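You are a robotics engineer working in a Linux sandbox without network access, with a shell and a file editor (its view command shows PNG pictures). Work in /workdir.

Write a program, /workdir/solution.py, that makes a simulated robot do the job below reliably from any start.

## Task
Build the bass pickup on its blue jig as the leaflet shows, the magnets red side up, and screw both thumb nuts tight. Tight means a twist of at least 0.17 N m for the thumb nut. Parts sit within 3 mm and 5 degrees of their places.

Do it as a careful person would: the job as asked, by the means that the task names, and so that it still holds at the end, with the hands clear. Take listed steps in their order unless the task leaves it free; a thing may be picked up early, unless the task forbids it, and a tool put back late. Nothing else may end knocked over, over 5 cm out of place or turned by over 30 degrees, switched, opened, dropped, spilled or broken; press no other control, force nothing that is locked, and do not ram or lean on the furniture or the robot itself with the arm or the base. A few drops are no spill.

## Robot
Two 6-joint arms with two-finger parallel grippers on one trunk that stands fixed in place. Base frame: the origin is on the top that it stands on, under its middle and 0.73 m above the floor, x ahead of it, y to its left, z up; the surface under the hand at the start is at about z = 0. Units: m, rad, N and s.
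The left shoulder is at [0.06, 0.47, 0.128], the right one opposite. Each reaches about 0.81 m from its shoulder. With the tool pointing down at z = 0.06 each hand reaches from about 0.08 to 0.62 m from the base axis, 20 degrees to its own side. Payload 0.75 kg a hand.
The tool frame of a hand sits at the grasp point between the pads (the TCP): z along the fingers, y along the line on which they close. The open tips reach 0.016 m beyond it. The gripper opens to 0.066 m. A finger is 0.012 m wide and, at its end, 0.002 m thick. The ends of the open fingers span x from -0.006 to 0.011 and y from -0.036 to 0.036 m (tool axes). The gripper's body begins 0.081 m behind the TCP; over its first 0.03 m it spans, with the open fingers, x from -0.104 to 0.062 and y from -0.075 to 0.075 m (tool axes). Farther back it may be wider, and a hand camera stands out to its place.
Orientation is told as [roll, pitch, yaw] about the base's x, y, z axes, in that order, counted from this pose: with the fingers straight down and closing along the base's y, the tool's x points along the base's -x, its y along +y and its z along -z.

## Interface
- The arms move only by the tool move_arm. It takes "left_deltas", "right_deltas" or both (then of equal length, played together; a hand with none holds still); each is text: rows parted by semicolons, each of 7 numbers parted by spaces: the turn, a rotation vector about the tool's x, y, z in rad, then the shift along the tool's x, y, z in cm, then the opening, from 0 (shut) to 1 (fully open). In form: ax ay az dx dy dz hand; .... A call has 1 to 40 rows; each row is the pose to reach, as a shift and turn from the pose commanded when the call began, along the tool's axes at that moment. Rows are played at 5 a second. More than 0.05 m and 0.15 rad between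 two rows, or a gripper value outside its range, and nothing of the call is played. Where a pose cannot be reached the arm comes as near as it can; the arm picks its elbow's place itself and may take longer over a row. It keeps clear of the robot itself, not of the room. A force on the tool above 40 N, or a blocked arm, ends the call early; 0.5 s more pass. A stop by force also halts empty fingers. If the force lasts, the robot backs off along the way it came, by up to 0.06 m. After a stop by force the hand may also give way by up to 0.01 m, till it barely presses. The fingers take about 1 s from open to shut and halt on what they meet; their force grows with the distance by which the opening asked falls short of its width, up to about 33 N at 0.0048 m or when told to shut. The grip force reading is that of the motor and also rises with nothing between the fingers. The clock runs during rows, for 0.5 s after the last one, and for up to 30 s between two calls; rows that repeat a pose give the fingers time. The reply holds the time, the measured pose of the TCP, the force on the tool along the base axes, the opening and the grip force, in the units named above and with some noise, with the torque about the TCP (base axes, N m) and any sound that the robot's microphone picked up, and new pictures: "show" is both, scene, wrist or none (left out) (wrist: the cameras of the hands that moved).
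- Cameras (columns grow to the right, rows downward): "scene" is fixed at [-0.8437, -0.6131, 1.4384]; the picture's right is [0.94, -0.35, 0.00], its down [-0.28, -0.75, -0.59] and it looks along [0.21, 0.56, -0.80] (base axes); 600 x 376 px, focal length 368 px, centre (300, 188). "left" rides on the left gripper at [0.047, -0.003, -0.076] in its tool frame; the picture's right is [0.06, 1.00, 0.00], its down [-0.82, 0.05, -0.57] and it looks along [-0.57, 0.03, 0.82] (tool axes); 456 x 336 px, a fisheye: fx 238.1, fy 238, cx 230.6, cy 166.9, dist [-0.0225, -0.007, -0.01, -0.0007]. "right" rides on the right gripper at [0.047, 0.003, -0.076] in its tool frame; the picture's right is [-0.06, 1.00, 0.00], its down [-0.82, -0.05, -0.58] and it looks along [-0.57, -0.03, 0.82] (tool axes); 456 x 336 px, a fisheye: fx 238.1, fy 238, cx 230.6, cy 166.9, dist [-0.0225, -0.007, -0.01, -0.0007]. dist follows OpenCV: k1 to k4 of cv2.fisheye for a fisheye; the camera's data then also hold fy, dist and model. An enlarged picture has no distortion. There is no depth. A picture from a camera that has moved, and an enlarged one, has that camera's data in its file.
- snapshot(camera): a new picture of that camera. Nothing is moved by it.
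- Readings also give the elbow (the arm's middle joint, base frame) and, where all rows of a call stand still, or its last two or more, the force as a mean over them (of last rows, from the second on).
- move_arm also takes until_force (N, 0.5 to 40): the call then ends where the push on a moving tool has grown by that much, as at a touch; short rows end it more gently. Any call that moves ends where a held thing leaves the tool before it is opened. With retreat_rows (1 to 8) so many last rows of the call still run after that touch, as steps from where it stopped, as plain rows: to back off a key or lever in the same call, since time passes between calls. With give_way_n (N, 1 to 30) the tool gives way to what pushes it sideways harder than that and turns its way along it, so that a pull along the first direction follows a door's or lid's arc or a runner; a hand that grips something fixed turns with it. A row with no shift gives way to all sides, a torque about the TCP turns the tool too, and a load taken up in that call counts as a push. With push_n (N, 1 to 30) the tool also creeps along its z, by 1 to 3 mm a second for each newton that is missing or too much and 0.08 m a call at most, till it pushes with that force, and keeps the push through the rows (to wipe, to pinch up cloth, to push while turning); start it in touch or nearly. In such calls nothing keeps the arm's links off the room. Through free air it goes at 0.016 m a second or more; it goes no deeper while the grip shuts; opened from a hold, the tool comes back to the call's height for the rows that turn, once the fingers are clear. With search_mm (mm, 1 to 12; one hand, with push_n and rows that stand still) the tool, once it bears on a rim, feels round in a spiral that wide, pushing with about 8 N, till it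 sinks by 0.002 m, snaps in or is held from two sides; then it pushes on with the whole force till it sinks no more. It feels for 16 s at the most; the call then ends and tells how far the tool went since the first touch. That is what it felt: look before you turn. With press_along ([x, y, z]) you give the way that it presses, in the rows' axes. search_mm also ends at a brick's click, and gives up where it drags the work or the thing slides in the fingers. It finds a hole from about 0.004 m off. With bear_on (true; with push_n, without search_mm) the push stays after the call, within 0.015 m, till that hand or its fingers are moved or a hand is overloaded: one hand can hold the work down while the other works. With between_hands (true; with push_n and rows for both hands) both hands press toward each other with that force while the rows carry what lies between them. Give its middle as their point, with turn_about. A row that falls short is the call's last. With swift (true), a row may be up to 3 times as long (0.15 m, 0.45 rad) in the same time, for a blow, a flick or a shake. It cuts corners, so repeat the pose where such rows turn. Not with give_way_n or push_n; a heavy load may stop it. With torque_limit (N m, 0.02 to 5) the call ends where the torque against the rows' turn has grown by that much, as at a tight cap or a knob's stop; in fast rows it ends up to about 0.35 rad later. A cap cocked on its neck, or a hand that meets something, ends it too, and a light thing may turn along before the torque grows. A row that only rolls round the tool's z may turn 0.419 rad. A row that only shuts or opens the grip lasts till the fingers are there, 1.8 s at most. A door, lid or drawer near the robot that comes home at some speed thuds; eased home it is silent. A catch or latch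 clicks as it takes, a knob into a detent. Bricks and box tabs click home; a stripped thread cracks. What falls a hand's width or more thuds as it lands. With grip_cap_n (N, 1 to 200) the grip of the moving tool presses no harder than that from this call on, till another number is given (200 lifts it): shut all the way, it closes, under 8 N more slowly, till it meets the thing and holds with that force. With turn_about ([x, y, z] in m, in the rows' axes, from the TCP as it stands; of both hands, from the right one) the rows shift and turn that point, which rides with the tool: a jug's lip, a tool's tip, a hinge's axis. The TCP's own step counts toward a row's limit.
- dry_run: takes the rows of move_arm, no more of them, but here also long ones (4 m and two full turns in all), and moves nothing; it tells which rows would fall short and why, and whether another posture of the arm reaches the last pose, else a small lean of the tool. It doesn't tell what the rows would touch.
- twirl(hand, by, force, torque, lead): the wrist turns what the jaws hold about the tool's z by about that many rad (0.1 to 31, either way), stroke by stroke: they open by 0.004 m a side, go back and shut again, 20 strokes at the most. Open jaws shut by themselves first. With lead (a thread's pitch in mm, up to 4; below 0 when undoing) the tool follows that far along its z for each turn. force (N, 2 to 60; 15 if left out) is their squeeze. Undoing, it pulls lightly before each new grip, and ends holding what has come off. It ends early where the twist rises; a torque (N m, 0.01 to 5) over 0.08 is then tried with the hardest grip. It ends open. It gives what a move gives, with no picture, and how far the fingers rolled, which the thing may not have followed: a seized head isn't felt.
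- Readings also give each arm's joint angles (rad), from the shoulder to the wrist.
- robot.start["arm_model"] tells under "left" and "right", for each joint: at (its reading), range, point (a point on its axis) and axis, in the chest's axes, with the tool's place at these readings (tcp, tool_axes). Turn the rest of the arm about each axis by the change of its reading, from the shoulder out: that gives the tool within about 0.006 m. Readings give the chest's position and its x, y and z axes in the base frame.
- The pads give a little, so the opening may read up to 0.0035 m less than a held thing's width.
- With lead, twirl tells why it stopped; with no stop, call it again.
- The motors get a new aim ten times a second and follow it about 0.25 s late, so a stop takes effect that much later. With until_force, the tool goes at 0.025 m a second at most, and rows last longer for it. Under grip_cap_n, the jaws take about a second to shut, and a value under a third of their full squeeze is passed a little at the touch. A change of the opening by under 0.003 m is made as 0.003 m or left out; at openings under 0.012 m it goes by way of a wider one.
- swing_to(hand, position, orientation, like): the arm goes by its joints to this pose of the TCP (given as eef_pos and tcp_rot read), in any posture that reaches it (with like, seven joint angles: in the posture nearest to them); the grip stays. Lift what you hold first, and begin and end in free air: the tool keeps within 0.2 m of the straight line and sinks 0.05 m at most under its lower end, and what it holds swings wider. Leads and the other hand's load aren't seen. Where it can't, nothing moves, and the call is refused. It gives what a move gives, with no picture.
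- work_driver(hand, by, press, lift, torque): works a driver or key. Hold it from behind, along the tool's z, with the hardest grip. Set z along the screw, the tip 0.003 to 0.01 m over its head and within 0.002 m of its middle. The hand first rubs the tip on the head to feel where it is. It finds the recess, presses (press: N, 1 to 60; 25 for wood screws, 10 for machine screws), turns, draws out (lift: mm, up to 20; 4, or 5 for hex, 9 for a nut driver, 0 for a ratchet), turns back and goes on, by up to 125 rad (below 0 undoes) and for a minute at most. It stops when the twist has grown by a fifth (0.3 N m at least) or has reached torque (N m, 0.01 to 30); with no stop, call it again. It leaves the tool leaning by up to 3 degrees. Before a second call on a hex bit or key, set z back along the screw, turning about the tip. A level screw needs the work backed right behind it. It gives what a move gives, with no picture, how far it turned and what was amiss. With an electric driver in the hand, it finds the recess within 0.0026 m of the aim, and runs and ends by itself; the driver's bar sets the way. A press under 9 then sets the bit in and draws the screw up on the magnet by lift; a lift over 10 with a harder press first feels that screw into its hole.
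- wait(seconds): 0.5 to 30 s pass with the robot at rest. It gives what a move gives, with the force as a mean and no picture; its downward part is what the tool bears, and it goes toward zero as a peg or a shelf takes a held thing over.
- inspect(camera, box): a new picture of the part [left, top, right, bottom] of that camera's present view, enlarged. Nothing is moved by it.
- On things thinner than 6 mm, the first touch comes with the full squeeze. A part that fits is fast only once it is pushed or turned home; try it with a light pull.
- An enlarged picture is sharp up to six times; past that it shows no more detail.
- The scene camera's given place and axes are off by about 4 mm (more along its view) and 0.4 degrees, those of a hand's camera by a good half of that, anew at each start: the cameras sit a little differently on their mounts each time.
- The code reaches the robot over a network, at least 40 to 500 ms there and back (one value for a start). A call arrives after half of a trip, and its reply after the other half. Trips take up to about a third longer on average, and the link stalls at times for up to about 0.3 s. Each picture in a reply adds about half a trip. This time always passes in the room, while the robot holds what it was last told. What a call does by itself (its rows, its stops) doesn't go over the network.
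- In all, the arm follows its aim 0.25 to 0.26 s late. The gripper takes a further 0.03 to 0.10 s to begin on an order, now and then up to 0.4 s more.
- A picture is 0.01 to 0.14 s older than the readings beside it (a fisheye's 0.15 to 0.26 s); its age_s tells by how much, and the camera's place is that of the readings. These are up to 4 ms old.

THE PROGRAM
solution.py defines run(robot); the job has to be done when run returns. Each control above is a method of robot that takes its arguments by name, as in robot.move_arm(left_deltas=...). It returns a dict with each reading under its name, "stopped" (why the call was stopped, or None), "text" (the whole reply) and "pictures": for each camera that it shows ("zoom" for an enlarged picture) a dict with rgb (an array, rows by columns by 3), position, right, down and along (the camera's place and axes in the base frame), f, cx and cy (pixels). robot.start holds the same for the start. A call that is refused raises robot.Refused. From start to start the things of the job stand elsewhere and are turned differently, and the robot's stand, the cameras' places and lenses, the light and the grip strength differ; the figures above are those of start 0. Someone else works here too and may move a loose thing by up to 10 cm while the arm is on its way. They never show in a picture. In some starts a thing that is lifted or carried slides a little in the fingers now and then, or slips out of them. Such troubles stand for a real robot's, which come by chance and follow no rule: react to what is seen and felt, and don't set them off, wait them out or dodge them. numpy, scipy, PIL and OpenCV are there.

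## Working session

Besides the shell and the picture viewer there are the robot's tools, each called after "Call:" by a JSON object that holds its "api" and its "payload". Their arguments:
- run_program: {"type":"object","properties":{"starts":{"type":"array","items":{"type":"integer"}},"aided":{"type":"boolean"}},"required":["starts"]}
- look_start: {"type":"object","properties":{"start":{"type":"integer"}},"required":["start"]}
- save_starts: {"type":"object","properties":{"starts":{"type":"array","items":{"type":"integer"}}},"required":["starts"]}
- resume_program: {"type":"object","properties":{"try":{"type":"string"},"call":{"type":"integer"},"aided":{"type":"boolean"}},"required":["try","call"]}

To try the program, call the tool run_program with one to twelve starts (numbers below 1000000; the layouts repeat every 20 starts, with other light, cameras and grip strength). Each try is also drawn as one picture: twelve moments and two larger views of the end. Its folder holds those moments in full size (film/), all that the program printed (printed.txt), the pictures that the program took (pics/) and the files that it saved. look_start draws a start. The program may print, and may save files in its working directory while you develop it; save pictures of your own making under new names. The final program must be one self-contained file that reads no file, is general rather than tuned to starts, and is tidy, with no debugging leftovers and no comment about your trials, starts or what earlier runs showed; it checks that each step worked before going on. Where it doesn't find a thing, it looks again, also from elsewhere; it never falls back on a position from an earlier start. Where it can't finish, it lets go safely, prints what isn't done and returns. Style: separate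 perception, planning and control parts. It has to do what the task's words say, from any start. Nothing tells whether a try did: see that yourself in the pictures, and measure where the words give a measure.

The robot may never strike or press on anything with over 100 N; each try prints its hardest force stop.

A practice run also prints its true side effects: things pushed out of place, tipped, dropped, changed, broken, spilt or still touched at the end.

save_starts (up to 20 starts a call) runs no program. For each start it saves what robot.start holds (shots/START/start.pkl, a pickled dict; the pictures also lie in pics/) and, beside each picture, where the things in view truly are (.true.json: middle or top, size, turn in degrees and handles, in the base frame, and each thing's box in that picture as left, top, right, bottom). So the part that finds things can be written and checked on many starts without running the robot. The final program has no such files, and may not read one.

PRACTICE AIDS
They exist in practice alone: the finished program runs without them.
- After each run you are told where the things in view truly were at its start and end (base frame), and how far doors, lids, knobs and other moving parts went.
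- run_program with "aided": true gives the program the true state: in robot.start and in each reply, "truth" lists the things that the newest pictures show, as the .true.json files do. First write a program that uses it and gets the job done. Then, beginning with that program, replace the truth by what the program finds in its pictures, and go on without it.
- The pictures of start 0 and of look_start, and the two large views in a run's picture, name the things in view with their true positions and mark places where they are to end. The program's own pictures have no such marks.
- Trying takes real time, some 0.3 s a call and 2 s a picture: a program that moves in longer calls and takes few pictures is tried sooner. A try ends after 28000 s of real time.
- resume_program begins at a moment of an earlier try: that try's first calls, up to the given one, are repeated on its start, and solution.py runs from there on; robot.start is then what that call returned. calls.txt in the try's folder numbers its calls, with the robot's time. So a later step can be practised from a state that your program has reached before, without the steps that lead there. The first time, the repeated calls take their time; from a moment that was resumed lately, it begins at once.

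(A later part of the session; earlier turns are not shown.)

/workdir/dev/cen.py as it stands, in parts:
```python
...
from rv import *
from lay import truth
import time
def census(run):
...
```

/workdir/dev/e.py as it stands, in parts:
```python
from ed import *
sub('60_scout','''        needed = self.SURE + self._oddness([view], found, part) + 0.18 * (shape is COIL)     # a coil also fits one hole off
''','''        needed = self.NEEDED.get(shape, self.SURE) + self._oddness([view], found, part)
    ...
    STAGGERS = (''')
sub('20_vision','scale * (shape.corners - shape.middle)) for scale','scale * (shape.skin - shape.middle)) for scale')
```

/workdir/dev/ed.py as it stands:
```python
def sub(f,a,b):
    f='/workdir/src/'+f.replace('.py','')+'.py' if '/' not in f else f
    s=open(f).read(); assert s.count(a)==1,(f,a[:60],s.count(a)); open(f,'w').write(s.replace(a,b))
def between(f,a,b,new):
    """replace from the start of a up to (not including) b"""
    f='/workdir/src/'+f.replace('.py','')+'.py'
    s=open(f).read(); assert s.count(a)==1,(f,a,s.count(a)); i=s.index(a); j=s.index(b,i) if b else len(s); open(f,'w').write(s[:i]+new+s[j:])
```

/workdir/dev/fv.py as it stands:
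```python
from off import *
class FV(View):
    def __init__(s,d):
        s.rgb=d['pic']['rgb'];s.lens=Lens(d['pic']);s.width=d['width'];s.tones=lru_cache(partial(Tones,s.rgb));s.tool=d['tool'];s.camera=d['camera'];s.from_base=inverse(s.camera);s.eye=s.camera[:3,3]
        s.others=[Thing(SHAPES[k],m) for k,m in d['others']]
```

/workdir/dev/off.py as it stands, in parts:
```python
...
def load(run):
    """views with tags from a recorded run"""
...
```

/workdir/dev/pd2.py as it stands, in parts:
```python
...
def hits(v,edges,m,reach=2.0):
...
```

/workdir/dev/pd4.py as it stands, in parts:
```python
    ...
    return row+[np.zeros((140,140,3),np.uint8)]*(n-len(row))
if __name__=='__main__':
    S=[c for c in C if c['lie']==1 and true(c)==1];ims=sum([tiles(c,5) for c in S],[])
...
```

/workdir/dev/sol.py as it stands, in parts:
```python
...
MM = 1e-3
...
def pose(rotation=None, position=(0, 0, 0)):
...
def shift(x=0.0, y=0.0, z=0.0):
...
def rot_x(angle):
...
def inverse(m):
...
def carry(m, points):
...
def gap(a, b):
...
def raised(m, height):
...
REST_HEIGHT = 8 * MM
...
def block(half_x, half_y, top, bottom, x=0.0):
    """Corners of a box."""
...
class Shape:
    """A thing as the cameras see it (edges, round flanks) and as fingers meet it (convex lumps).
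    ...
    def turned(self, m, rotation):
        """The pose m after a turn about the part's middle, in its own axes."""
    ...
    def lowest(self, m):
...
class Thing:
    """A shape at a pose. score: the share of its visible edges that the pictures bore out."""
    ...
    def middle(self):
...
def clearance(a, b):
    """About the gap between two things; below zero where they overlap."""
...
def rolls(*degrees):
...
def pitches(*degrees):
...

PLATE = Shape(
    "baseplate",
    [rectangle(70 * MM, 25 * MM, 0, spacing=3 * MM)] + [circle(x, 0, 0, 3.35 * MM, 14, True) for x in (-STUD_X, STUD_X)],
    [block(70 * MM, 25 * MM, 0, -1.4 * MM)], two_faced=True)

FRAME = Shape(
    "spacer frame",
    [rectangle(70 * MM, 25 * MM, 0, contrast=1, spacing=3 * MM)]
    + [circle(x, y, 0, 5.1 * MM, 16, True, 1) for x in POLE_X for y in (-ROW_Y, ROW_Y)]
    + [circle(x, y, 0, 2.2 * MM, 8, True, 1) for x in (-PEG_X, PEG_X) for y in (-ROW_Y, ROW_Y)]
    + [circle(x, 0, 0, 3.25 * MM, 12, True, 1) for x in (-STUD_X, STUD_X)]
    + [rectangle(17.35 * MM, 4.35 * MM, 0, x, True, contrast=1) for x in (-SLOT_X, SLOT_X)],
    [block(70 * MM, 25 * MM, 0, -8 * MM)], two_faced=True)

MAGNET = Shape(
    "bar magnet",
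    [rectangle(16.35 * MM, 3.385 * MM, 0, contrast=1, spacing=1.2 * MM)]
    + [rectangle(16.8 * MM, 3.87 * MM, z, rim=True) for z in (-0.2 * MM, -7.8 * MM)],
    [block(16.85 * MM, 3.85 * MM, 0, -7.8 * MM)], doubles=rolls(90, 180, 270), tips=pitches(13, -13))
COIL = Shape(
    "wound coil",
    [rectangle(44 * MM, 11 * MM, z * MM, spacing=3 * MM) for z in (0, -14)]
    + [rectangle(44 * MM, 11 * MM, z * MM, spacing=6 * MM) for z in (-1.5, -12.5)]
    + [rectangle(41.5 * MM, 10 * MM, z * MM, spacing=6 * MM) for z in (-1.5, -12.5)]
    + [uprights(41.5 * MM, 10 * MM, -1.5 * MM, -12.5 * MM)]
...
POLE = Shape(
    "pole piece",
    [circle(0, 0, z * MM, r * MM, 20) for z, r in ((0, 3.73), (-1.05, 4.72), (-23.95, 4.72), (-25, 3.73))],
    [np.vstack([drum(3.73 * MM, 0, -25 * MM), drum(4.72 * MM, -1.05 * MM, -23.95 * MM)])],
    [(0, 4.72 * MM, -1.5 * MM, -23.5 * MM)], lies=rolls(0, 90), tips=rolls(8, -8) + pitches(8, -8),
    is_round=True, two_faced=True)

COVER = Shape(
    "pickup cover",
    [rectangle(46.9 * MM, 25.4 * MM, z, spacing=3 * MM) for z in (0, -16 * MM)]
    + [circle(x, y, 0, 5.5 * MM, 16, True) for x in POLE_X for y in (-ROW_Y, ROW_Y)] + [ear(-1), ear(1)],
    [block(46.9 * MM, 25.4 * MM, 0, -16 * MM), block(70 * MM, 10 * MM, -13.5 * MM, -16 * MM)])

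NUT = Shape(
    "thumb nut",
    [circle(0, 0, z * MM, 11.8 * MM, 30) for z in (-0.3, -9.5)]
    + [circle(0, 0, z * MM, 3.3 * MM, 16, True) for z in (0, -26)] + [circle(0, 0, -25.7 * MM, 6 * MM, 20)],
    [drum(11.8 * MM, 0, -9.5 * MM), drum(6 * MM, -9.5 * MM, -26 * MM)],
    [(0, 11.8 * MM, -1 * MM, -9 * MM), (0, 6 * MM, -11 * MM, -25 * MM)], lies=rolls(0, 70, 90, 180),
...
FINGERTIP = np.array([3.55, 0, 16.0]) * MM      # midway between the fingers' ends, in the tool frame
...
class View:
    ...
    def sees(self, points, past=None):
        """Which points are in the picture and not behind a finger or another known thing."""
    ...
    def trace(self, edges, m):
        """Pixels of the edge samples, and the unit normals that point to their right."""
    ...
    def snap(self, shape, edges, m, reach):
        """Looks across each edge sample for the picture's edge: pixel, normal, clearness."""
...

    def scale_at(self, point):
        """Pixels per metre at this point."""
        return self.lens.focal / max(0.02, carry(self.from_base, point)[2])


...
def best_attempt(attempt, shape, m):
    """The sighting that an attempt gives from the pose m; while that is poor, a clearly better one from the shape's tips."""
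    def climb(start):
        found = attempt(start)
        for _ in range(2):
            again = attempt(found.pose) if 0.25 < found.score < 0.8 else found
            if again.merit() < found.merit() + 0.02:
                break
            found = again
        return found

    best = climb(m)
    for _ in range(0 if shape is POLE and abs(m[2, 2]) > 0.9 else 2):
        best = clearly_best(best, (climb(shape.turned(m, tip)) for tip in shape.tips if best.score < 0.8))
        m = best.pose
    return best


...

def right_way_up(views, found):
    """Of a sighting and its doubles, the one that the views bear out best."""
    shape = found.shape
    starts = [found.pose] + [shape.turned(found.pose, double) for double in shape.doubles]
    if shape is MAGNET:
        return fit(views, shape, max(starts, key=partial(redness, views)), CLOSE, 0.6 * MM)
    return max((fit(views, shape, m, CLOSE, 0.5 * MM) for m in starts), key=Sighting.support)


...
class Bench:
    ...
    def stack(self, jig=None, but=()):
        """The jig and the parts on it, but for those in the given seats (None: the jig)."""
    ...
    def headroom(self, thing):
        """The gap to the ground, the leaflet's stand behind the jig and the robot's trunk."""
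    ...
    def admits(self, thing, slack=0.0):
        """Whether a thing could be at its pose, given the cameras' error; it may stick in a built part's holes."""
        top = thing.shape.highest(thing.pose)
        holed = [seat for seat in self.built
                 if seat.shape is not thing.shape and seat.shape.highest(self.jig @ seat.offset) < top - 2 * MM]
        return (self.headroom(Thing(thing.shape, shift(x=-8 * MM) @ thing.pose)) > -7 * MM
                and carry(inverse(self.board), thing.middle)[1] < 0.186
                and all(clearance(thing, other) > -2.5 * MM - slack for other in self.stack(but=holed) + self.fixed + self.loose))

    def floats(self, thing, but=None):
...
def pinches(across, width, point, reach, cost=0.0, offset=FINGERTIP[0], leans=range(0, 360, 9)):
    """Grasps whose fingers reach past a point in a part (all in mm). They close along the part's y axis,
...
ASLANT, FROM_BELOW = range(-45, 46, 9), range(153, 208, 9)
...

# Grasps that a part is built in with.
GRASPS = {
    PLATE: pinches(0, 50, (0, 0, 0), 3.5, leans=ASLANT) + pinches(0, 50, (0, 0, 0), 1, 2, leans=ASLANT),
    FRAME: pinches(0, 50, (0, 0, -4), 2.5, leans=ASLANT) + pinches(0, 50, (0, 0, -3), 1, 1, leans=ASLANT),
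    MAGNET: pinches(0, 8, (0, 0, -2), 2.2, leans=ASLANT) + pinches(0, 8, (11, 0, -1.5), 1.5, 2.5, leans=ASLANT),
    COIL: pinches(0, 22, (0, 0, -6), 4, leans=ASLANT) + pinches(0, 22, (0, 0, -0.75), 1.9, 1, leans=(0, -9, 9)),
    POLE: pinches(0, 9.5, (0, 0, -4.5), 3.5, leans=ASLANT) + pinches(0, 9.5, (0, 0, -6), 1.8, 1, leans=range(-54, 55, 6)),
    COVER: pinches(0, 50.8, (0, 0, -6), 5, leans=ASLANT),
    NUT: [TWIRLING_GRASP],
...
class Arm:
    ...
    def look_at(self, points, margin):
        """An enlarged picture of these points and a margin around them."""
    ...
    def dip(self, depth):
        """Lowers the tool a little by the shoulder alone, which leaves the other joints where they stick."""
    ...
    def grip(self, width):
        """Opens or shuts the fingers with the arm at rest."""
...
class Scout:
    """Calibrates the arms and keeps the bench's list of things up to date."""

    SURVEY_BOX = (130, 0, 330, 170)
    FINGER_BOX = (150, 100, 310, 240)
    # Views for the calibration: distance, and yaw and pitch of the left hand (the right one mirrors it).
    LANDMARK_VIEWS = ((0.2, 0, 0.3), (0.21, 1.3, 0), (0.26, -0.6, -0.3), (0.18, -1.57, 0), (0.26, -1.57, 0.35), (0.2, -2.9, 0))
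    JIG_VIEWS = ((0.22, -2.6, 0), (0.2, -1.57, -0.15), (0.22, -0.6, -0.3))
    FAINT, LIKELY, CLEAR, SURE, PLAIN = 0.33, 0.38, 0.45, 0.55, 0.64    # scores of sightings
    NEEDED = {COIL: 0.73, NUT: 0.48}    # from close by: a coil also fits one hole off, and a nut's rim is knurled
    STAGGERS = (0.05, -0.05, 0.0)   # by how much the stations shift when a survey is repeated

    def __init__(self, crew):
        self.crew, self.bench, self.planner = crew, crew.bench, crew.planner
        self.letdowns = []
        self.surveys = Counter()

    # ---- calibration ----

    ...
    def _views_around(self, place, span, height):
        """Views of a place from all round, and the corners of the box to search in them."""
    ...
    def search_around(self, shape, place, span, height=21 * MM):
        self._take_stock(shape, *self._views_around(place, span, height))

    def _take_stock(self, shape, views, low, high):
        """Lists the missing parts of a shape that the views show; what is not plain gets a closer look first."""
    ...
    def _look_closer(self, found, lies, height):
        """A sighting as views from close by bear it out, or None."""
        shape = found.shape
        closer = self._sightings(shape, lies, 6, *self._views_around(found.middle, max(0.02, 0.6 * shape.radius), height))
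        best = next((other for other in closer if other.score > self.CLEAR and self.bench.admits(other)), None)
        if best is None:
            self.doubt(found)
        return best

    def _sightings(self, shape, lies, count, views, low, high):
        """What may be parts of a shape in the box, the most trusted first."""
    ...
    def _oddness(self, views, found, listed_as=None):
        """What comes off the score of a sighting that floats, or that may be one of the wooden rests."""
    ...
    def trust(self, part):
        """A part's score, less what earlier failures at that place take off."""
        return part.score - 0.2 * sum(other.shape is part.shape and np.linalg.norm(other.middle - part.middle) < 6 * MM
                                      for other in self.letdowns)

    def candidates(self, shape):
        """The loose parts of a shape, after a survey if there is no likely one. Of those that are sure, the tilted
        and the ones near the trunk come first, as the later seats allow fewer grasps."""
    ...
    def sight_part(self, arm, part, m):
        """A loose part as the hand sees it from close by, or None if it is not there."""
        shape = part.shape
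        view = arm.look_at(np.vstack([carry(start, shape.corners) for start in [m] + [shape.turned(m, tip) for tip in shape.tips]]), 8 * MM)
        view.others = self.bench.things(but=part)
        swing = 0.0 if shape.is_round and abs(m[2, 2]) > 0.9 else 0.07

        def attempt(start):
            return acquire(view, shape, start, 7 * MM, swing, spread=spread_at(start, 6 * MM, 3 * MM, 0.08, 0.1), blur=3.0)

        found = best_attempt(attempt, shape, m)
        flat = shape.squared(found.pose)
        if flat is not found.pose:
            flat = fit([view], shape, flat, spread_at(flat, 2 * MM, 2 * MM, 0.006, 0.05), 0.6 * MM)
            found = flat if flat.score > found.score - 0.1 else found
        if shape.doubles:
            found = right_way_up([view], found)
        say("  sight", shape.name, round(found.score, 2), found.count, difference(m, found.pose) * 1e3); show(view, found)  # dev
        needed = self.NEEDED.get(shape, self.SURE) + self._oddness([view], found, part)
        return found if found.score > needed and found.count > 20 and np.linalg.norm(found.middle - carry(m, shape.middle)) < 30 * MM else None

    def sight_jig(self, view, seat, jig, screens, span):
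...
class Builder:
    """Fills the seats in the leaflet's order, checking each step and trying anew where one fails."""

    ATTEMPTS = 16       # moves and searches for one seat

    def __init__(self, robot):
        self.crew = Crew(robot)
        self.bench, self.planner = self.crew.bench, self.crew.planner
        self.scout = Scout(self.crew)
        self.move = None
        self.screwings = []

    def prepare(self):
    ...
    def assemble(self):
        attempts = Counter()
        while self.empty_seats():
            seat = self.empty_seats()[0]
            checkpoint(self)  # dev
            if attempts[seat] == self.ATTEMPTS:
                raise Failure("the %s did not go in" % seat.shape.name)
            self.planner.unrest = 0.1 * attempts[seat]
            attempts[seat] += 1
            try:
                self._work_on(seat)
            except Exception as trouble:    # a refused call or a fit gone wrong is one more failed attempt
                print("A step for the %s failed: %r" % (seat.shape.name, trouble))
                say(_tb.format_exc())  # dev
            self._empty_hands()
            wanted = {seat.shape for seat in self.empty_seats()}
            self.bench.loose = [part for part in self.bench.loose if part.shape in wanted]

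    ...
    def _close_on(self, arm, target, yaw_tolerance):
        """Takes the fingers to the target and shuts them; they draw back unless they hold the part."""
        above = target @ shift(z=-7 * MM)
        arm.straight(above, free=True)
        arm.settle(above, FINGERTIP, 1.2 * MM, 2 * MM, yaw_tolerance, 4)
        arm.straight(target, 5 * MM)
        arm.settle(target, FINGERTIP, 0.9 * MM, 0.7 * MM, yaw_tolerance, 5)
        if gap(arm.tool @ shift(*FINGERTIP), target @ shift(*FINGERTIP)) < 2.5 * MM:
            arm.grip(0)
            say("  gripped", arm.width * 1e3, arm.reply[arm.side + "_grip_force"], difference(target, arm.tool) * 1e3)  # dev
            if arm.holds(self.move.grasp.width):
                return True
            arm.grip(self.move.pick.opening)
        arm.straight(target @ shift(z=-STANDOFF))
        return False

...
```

```bash
cd /workdir/dev; python3 - <<'E'
from ed import *
# ---- parts
sub('10_parts','''PLATE = Shape(
    "baseplate",''','''PROPPED = rolls(0, 18, -18) + pitches(11, -11)      # how a broad part may lie: flat, or with one side on something

PLATE = Shape(
    "baseplate",''')
sub('10_parts','[block(70 * MM, 25 * MM, 0, -1.4 * MM)], two_faced=True)','[block(70 * MM, 25 * MM, 0, -1.4 * MM)], lies=PROPPED, tips=rolls(10, -10) + pitches(5, -5), two_faced=True)')
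sub('10_parts','[block(70 * MM, 25 * MM, 0, -8 * MM)], two_faced=True)','[block(70 * MM, 25 * MM, 0, -8 * MM)], lies=PROPPED, tips=PLATE.tips, two_faced=True)')
sub('10_parts','block(70 * MM, 10 * MM, -13.5 * MM, -16 * MM)])','block(70 * MM, 10 * MM, -13.5 * MM, -16 * MM)], lies=PROPPED, tips=PLATE.tips)')
sub('10_parts','''lies=rolls(0, 90), tips=rolls(8, -8) + pitches(8, -8),
    is_round=True, two_faced=True)''','''lies=rolls(0, 90), is_round=True, two_faced=True,
    tips=rolls(8, -8) + pitches(8, -8) + [shift(x * MM, y * MM) for x, y in ((3, 0), (-3, 0), (0, 3), (0, -3))])''')
# ---- vision
sub('20_vision','''    def scale_at(self, point):''','''    def hits(self, shape, edges, m):
        """How well the picture bears out each edge sample, from 0 to 1."""
        at, normal, clearness = self.snap(shape, edges, m, 2.0)
        miss = ((self.trace(edges, m)[0] - at) * normal).sum(axis=1)
        return np.clip(clearness - 1, 0, 1) * np.exp(-0.5 * (miss / 0.9) ** 2)

    def scale_at(self, point):''')
sub('20_vision','''def right_way_up(views, found):''','''def stands_up(thing):
    return thing.shape is POLE and abs(thing.pose[2, 2]) > 0.9


def end_face(view, m):
    """How well the upper end of a standing pole piece shows, or None if it is hidden. Its flanks only mirror the board."""
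    m = m if m[2, 2] > 0 else POLE.turned(m, rot_x(np.pi))
    rings = POLE.edges[POLE.edges[:, 2] > -2 * MM]
    if view.sees(carry(m, rings[:, :3])).mean() < 0.8:
        return None
    return view.hits(POLE, rings, m).reshape(2, -1).max(axis=0).mean() - 0.05


def right_way_up(views, found):''')
sub('20_vision','for _ in range(0 if shape is POLE and abs(m[2, 2]) > 0.9 else 2):','for _ in range(0 if stands_up(Thing(shape, m)) else 2):')
sub('25_search','''    if shape is MAGNET:
        score +=''','''    if stands_up(found):
        faces = [face for face in map(end_face, views, [sighting.pose for sighting in apart]) if face is not None]
        score = sum(faces) / (len(faces) + 0.3)
    if shape is MAGNET:
        score +=''')
# ---- plan
sub('40_plan','''        return (self.headroom(Thing(thing.shape, shift(x=-8 * MM) @ thing.pose)) > -7 * MM
                and carry(inverse(self.board), thing.middle)[1] < 0.186
                and all(clearance(thing, other) > -2.5 * MM - slack for other in self.stack(but=holed) + self.fixed + self.loose))
''','''        places = [thing] + [Thing(POLE, raised(thing.pose, REST_HEIGHT))] * (thing.shape is POLE)
        return (self.headroom(Thing(thing.shape, shift(x=-8 * MM) @ thing.pose)) > -7 * MM
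                and carry(inverse(self.board), thing.middle)[1] < 0.186
                and all(clearance(place, other) > -2.5 * MM - slack
                        for place in places for other in self.stack(but=holed) + self.fixed + self.loose))
''')
sub('40_plan','''given the cameras' error; it may stick in a built part's holes."""''','''given the cameras' error.

        It may stick in a built part's holes; a pole piece does not get under what lies on the rests.
        """''')
sub('40_plan','''# Grasps that a part is built in with.
GRASPS = {
    PLATE: pinches(0, 50, (0, 0, 0), 3.5, leans=ASLANT) + pinches(0, 50, (0, 0, 0), 1, 2, leans=ASLANT),
    FRAME: pinches(0, 50, (0, 0, -4), 2.5, leans=ASLANT) + pinches(0, 50, (0, 0, -3), 1, 1, leans=ASLANT),
''','''# For a plate that lies flat on something: the fingertips have to bear on that.
SKIMMING_GRASPS = [grasp for x in (0, 22, 42) for grasp in pinches(0, 50, (x, 0, 0), 0.6, 6 + x / 10, leans=[0])]

# Grasps that a part is built in with.
GRASPS = {
    PLATE: [grasp for x in (0, 22, 42) for grasp in pinches(0, 50, (x, 0, 0), 3.5, x / 10, leans=ASLANT)] + SKIMMING_GRASPS,
    FRAME: [grasp for x in (0, 22, 42) for z, reach, cost in ((-4, 2.5, 0), (-3, 1, 1))
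            for grasp in pinches(0, 50, (x, 0, z), reach, cost + x / 10, leans=ASLANT)],
''')
sub('40_plan','COVER: pinches(0, 50.8, (0, 0, -6), 5, leans=ASLANT),','COVER: [grasp for x in (0, 28) for grasp in pinches(0, 50.8, (x, 0, -6), 5, x / 10, leans=ASLANT)],')
# ---- scout
sub('60_scout','''    NEEDED = {COIL: 0.73, NUT: 0.48}    # from close by: a coil also fits one hole off, and a nut's rim is knurled
''','''    # The scores needed from close by: broad parts also fit in part, a coil one hole off; a nut's rim is knurled.
    NEEDED = {PLATE: 0.73, FRAME: 0.73, COIL: 0.73, COVER: 0.65, NUT: 0.48}
''')
sub('60_scout','''        self._take_stock(shape, *self._views_around(place, span, height))
''','''        """Looks for a part around a place, and at the parts there that it may have pushed."""
        views, low, high = self._views_around(place, span, height)
        for part in [part for part in self.bench.loose if np.linalg.norm((part.middle - place)[:2]) < span + part.shape.radius / 2]:
            self.bench.loose.remove(part)
            box = np.r_[part.middle[:2] - 20 * MM, 0], np.r_[part.middle[:2] + 20 * MM, max(21 * MM, part.shape.lowest(part.pose))]
            again = self._sightings(part.shape, part.shape.lies, 4, views, *box)
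            self.bench.loose.append(again[0] if again and again[0].score > self.PLAIN else part)
        self._take_stock(shape, views, low, high)
''')
sub('60_scout','''        best = next((other for other in closer if other.score > self.CLEAR and self.bench.admits(other)), None)
''','''        least = self.SURE if shape is POLE else self.CLEAR
        best = next((other for other in closer if other.score > least and self.bench.admits(other)), None)
''')
sub('60_scout','''        """A part's score, less what earlier failures at that place take off."""
        return part.score - 0.2 * sum(other.shape is part.shape and np.linalg.norm(other.middle - part.middle) < 6 * MM
                                      for other in self.letdowns)
''','''        """A part's score, less what earlier failures at that place take off."""
        return part.score - 0.2 * self._letdowns_at(part)

    def _letdowns_at(self, part):
        return sum(other.shape is part.shape and np.linalg.norm(other.middle - part.middle) < 6 * MM for other in self.letdowns)
''')
sub('60_scout','''        needed = self.NEEDED.get(shape, self.SURE) + self._oddness([view], found, part)
        return found if found.score > needed and found.count > 20 and np.linalg.norm(found.middle - carry(m, shape.middle)) < 30 * MM else None
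''','''        if stands_up(found):
            found.score = max(found.score, (end_face(view, found.pose) or 0.0) - 0.1)
        needed = self.NEEDED.get(shape, self.SURE)
        needed = max(min(needed, self.SURE), needed - 0.05 * self._letdowns_at(part)) + self._oddness([view], found, part)
        near = np.linalg.norm(found.middle - carry(m, shape.middle)) < 30 * MM
        return found if near and found.score > needed and found.count > 20 else None
''')
sub('60_scout','''        view = arm.look_at(np.vstack([carry(start, shape.corners) for start in [m] + [shape.turned(m, tip) for tip in shape.tips]]), 8 * MM)
''','''        starts = [m] + [shape.turned(m, tip) for tip in shape.tips]
        view = arm.look_at(np.vstack([carry(start, shape.corners) for start in starts]), 8 * MM)
''')
# ---- job
sub('70_job','''        if gap(arm.tool @ shift(*FINGERTIP), target @ shift(*FINGERTIP)) < 2.5 * MM:
            arm.grip(0)
''','''        if gap(arm.tool @ shift(*FINGERTIP), target @ shift(*FINGERTIP)) < 2.5 * MM:
            if self.move.grasp in SKIMMING_GRASPS:
                arm.dip(2.5 * MM)
            arm.grip(0)
''')
sub('70_job','''    ATTEMPTS = 16       # moves and searches for one seat
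''','''    ATTEMPTS = 14       # moves and searches for one seat
    MOST_ATTEMPTS = 45  # and for all of them
''')
sub('70_job','if attempts[seat] == self.ATTEMPTS:','if attempts[seat] == self.ATTEMPTS or attempts.total() == self.MOST_ATTEMPTS:')
E
cd ..; python3 build.py; cd dev; cat > pd6.py <<'E'
"""pole sightings with the present code on recorded surveys and closer looks"""
from fv import *
import sol
from cen import census
from multiprocessing import Pool
G=pickle.load(open('pd1.pkl','rb'))
def job(run):
    sol.say=lambda *a:None
    b,_,T=census(run);x,y=b.bench.board[:2,3]
    real=lambda p:min([np.linalg.norm(p.middle[:2]-t['at'][:2]) for t in T if t['name']==p.shape.name])<0.015
    b.bench.loose=[p for p in b.bench.loose if p.shape is not POLE and real(p)];keep=list(b.bench.loose);out=[]
    for g in [g for g in G if g['run']==run]:
        V=[FV(d) for d in g['views']];b.bench.loose=list(keep)
        if len(V)>4: lo,hi,n=np.array([0.08,y-0.47,0]),np.array([x+0.2,y+0.42,21*MM]),58
        else:
            pts=[]
            for v in V:
                ray=v.camera[:3,:3]@np.r_[(v.lens.size/2-v.lens.centre)/v.lens.focal,1];pts.append(v.eye+ray*(0.012-v.eye[2])/ray[2])
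            c=np.median(pts,axis=0)[:2];lo,hi,n=np.r_[c-0.025,0],np.r_[c+0.025,21*MM],6
        for j,lie in enumerate(POLE.lies):
            for f in b.scout._sightings(POLE,[lie],n if j==0 else min(n,16),V,lo,hi):
                if not b.bench.admits(f): continue
                t=min(g['poles'],key=lambda t:np.linalg.norm(f.middle[:2]-t['at'][:2]));d=np.linalg.norm(f.middle[:2]-t['at'][:2])
                ok=d<0.014 and (45<t['tilt']<135)==bool(j)
                out.append((run,len(V)==4,j,ok,round(f.score,2),np.round(f.middle*1e3).astype(int).tolist(),round(d*1e3)))
                if ok: b.bench.loose.append(f)
    return out
if __name__=='__main__':
    R=sum(Pool(2).map(job,sorted({g['run'] for g in G}),1),[]);pickle.dump(R,open('pd6.pkl','wb'))
    for close in (0,1):
        for j in (0,1):
            for ok in (1,0):
                S=sorted([r for r in R if r[1:4]==(close,j,ok)],key=lambda r:r[4]*(1 if ok else -1))
                print('close',close,'lying',j,'true',ok,len(S),' '.join('%s:%.2f%s'%(r[0][2]+r[0][9:],r[4],'' if ok else str(r[5]).replace(' ','')) for r in S[:12]))
E
time python3 pd6.py
```

```text
close 0 lying 0 true 1 184 337:0.33 20:0.34 21:0.34 21:0.34 217:0.34 24:0.34 331:0.34 332:0.34 338:0.34 21:0.35 326:0.35 332:0.35
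close 0 lying 0 true 0 86 24:0.75[192,-132,25] 338:0.70[476,-15,25] 329:0.64[183,-135,13] 21:0.55[165,-245,25] 217:0.54[155,-55,13] 332:0.53[467,-274,19] 321:0.52[166,-246,24] 21:0.51[216,-142,19] 26:0.50[165,113,28] 217:0.49[131,81,13] 331:0.48[167,-210,23] 27:0.47[357,-25,25]
close 0 lying 1 true 1 5 21:0.33 321:0.36 21:0.38 21:0.42 321:0.63
close 0 lying 1 true 0 37 326:0.64[254,235,17] 326:0.63[254,230,17] 323:0.50[236,119,17] 323:0.48[255,120,17] 336:0.48[360,-58,10] 26:0.47[212,-144,17] 326:0.47[267,-183,21] 326:0.47[154,-158,1] 26:0.46[217,-144,20] 323:0.43[223,119,17] 26:0.42[271,-183,17] 323:0.42[167,-262,5]
close 1 lying 0 true 1 80 328:0.34 329:0.34 338:0.35 333:0.36 338:0.36 337:0.38 337:0.39 329:0.40 321:0.43 321:0.44 321:0.48 332:0.49
close 1 lying 0 true 0 35 338:0.77[476,-14,25] 321:0.51[167,-235,17] 324:0.46[436,83,25] 337:0.46[252,-227,25] 329:0.45[280,-17,18] 321:0.44[176,-131,25] 329:0.44[183,-134,25] 333:0.44[168,155,13] 321:0.43[152,-242,13] 321:0.42[276,-221,25] 321:0.42[165,-251,12] 323:0.42[361,-408,25]
close 1 lying 1 true 1 1 321:0.68
close 1 lying 1 true 0 31 324:0.57[248,239,17] 324:0.55[248,261,17] 324:0.45[248,256,19] 329:0.45[223,-175,19] 321:0.44[166,-256,4] 321:0.44[220,305,11] 326:0.43[456,-128,10] 333:0.43[504,-15,11] 329:0.42[168,-167,5] 321:0.40[167,-144,2] 329:0.40[273,-19,17] 329:0.40[191,-134,11]
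real	6m43.892s
user	13m8.103s
sys	0m5.813s
```

```bash
cd /workdir; ls; wc -l src/*
```

```text
build.py
dev
exp
mont.py
pics
runs
shots
solution.py
src
start0
tools_list.py
view
   112 src/00_head.py
   323 src/10_parts.py
   312 src/20_vision.py
   129 src/25_search.py
    89 src/30_kin.py
    58 src/35_calib.py
   347 src/40_plan.py
   262 src/50_arm.py
   345 src/60_scout.py
   394 src/70_job.py
  2371 total
```

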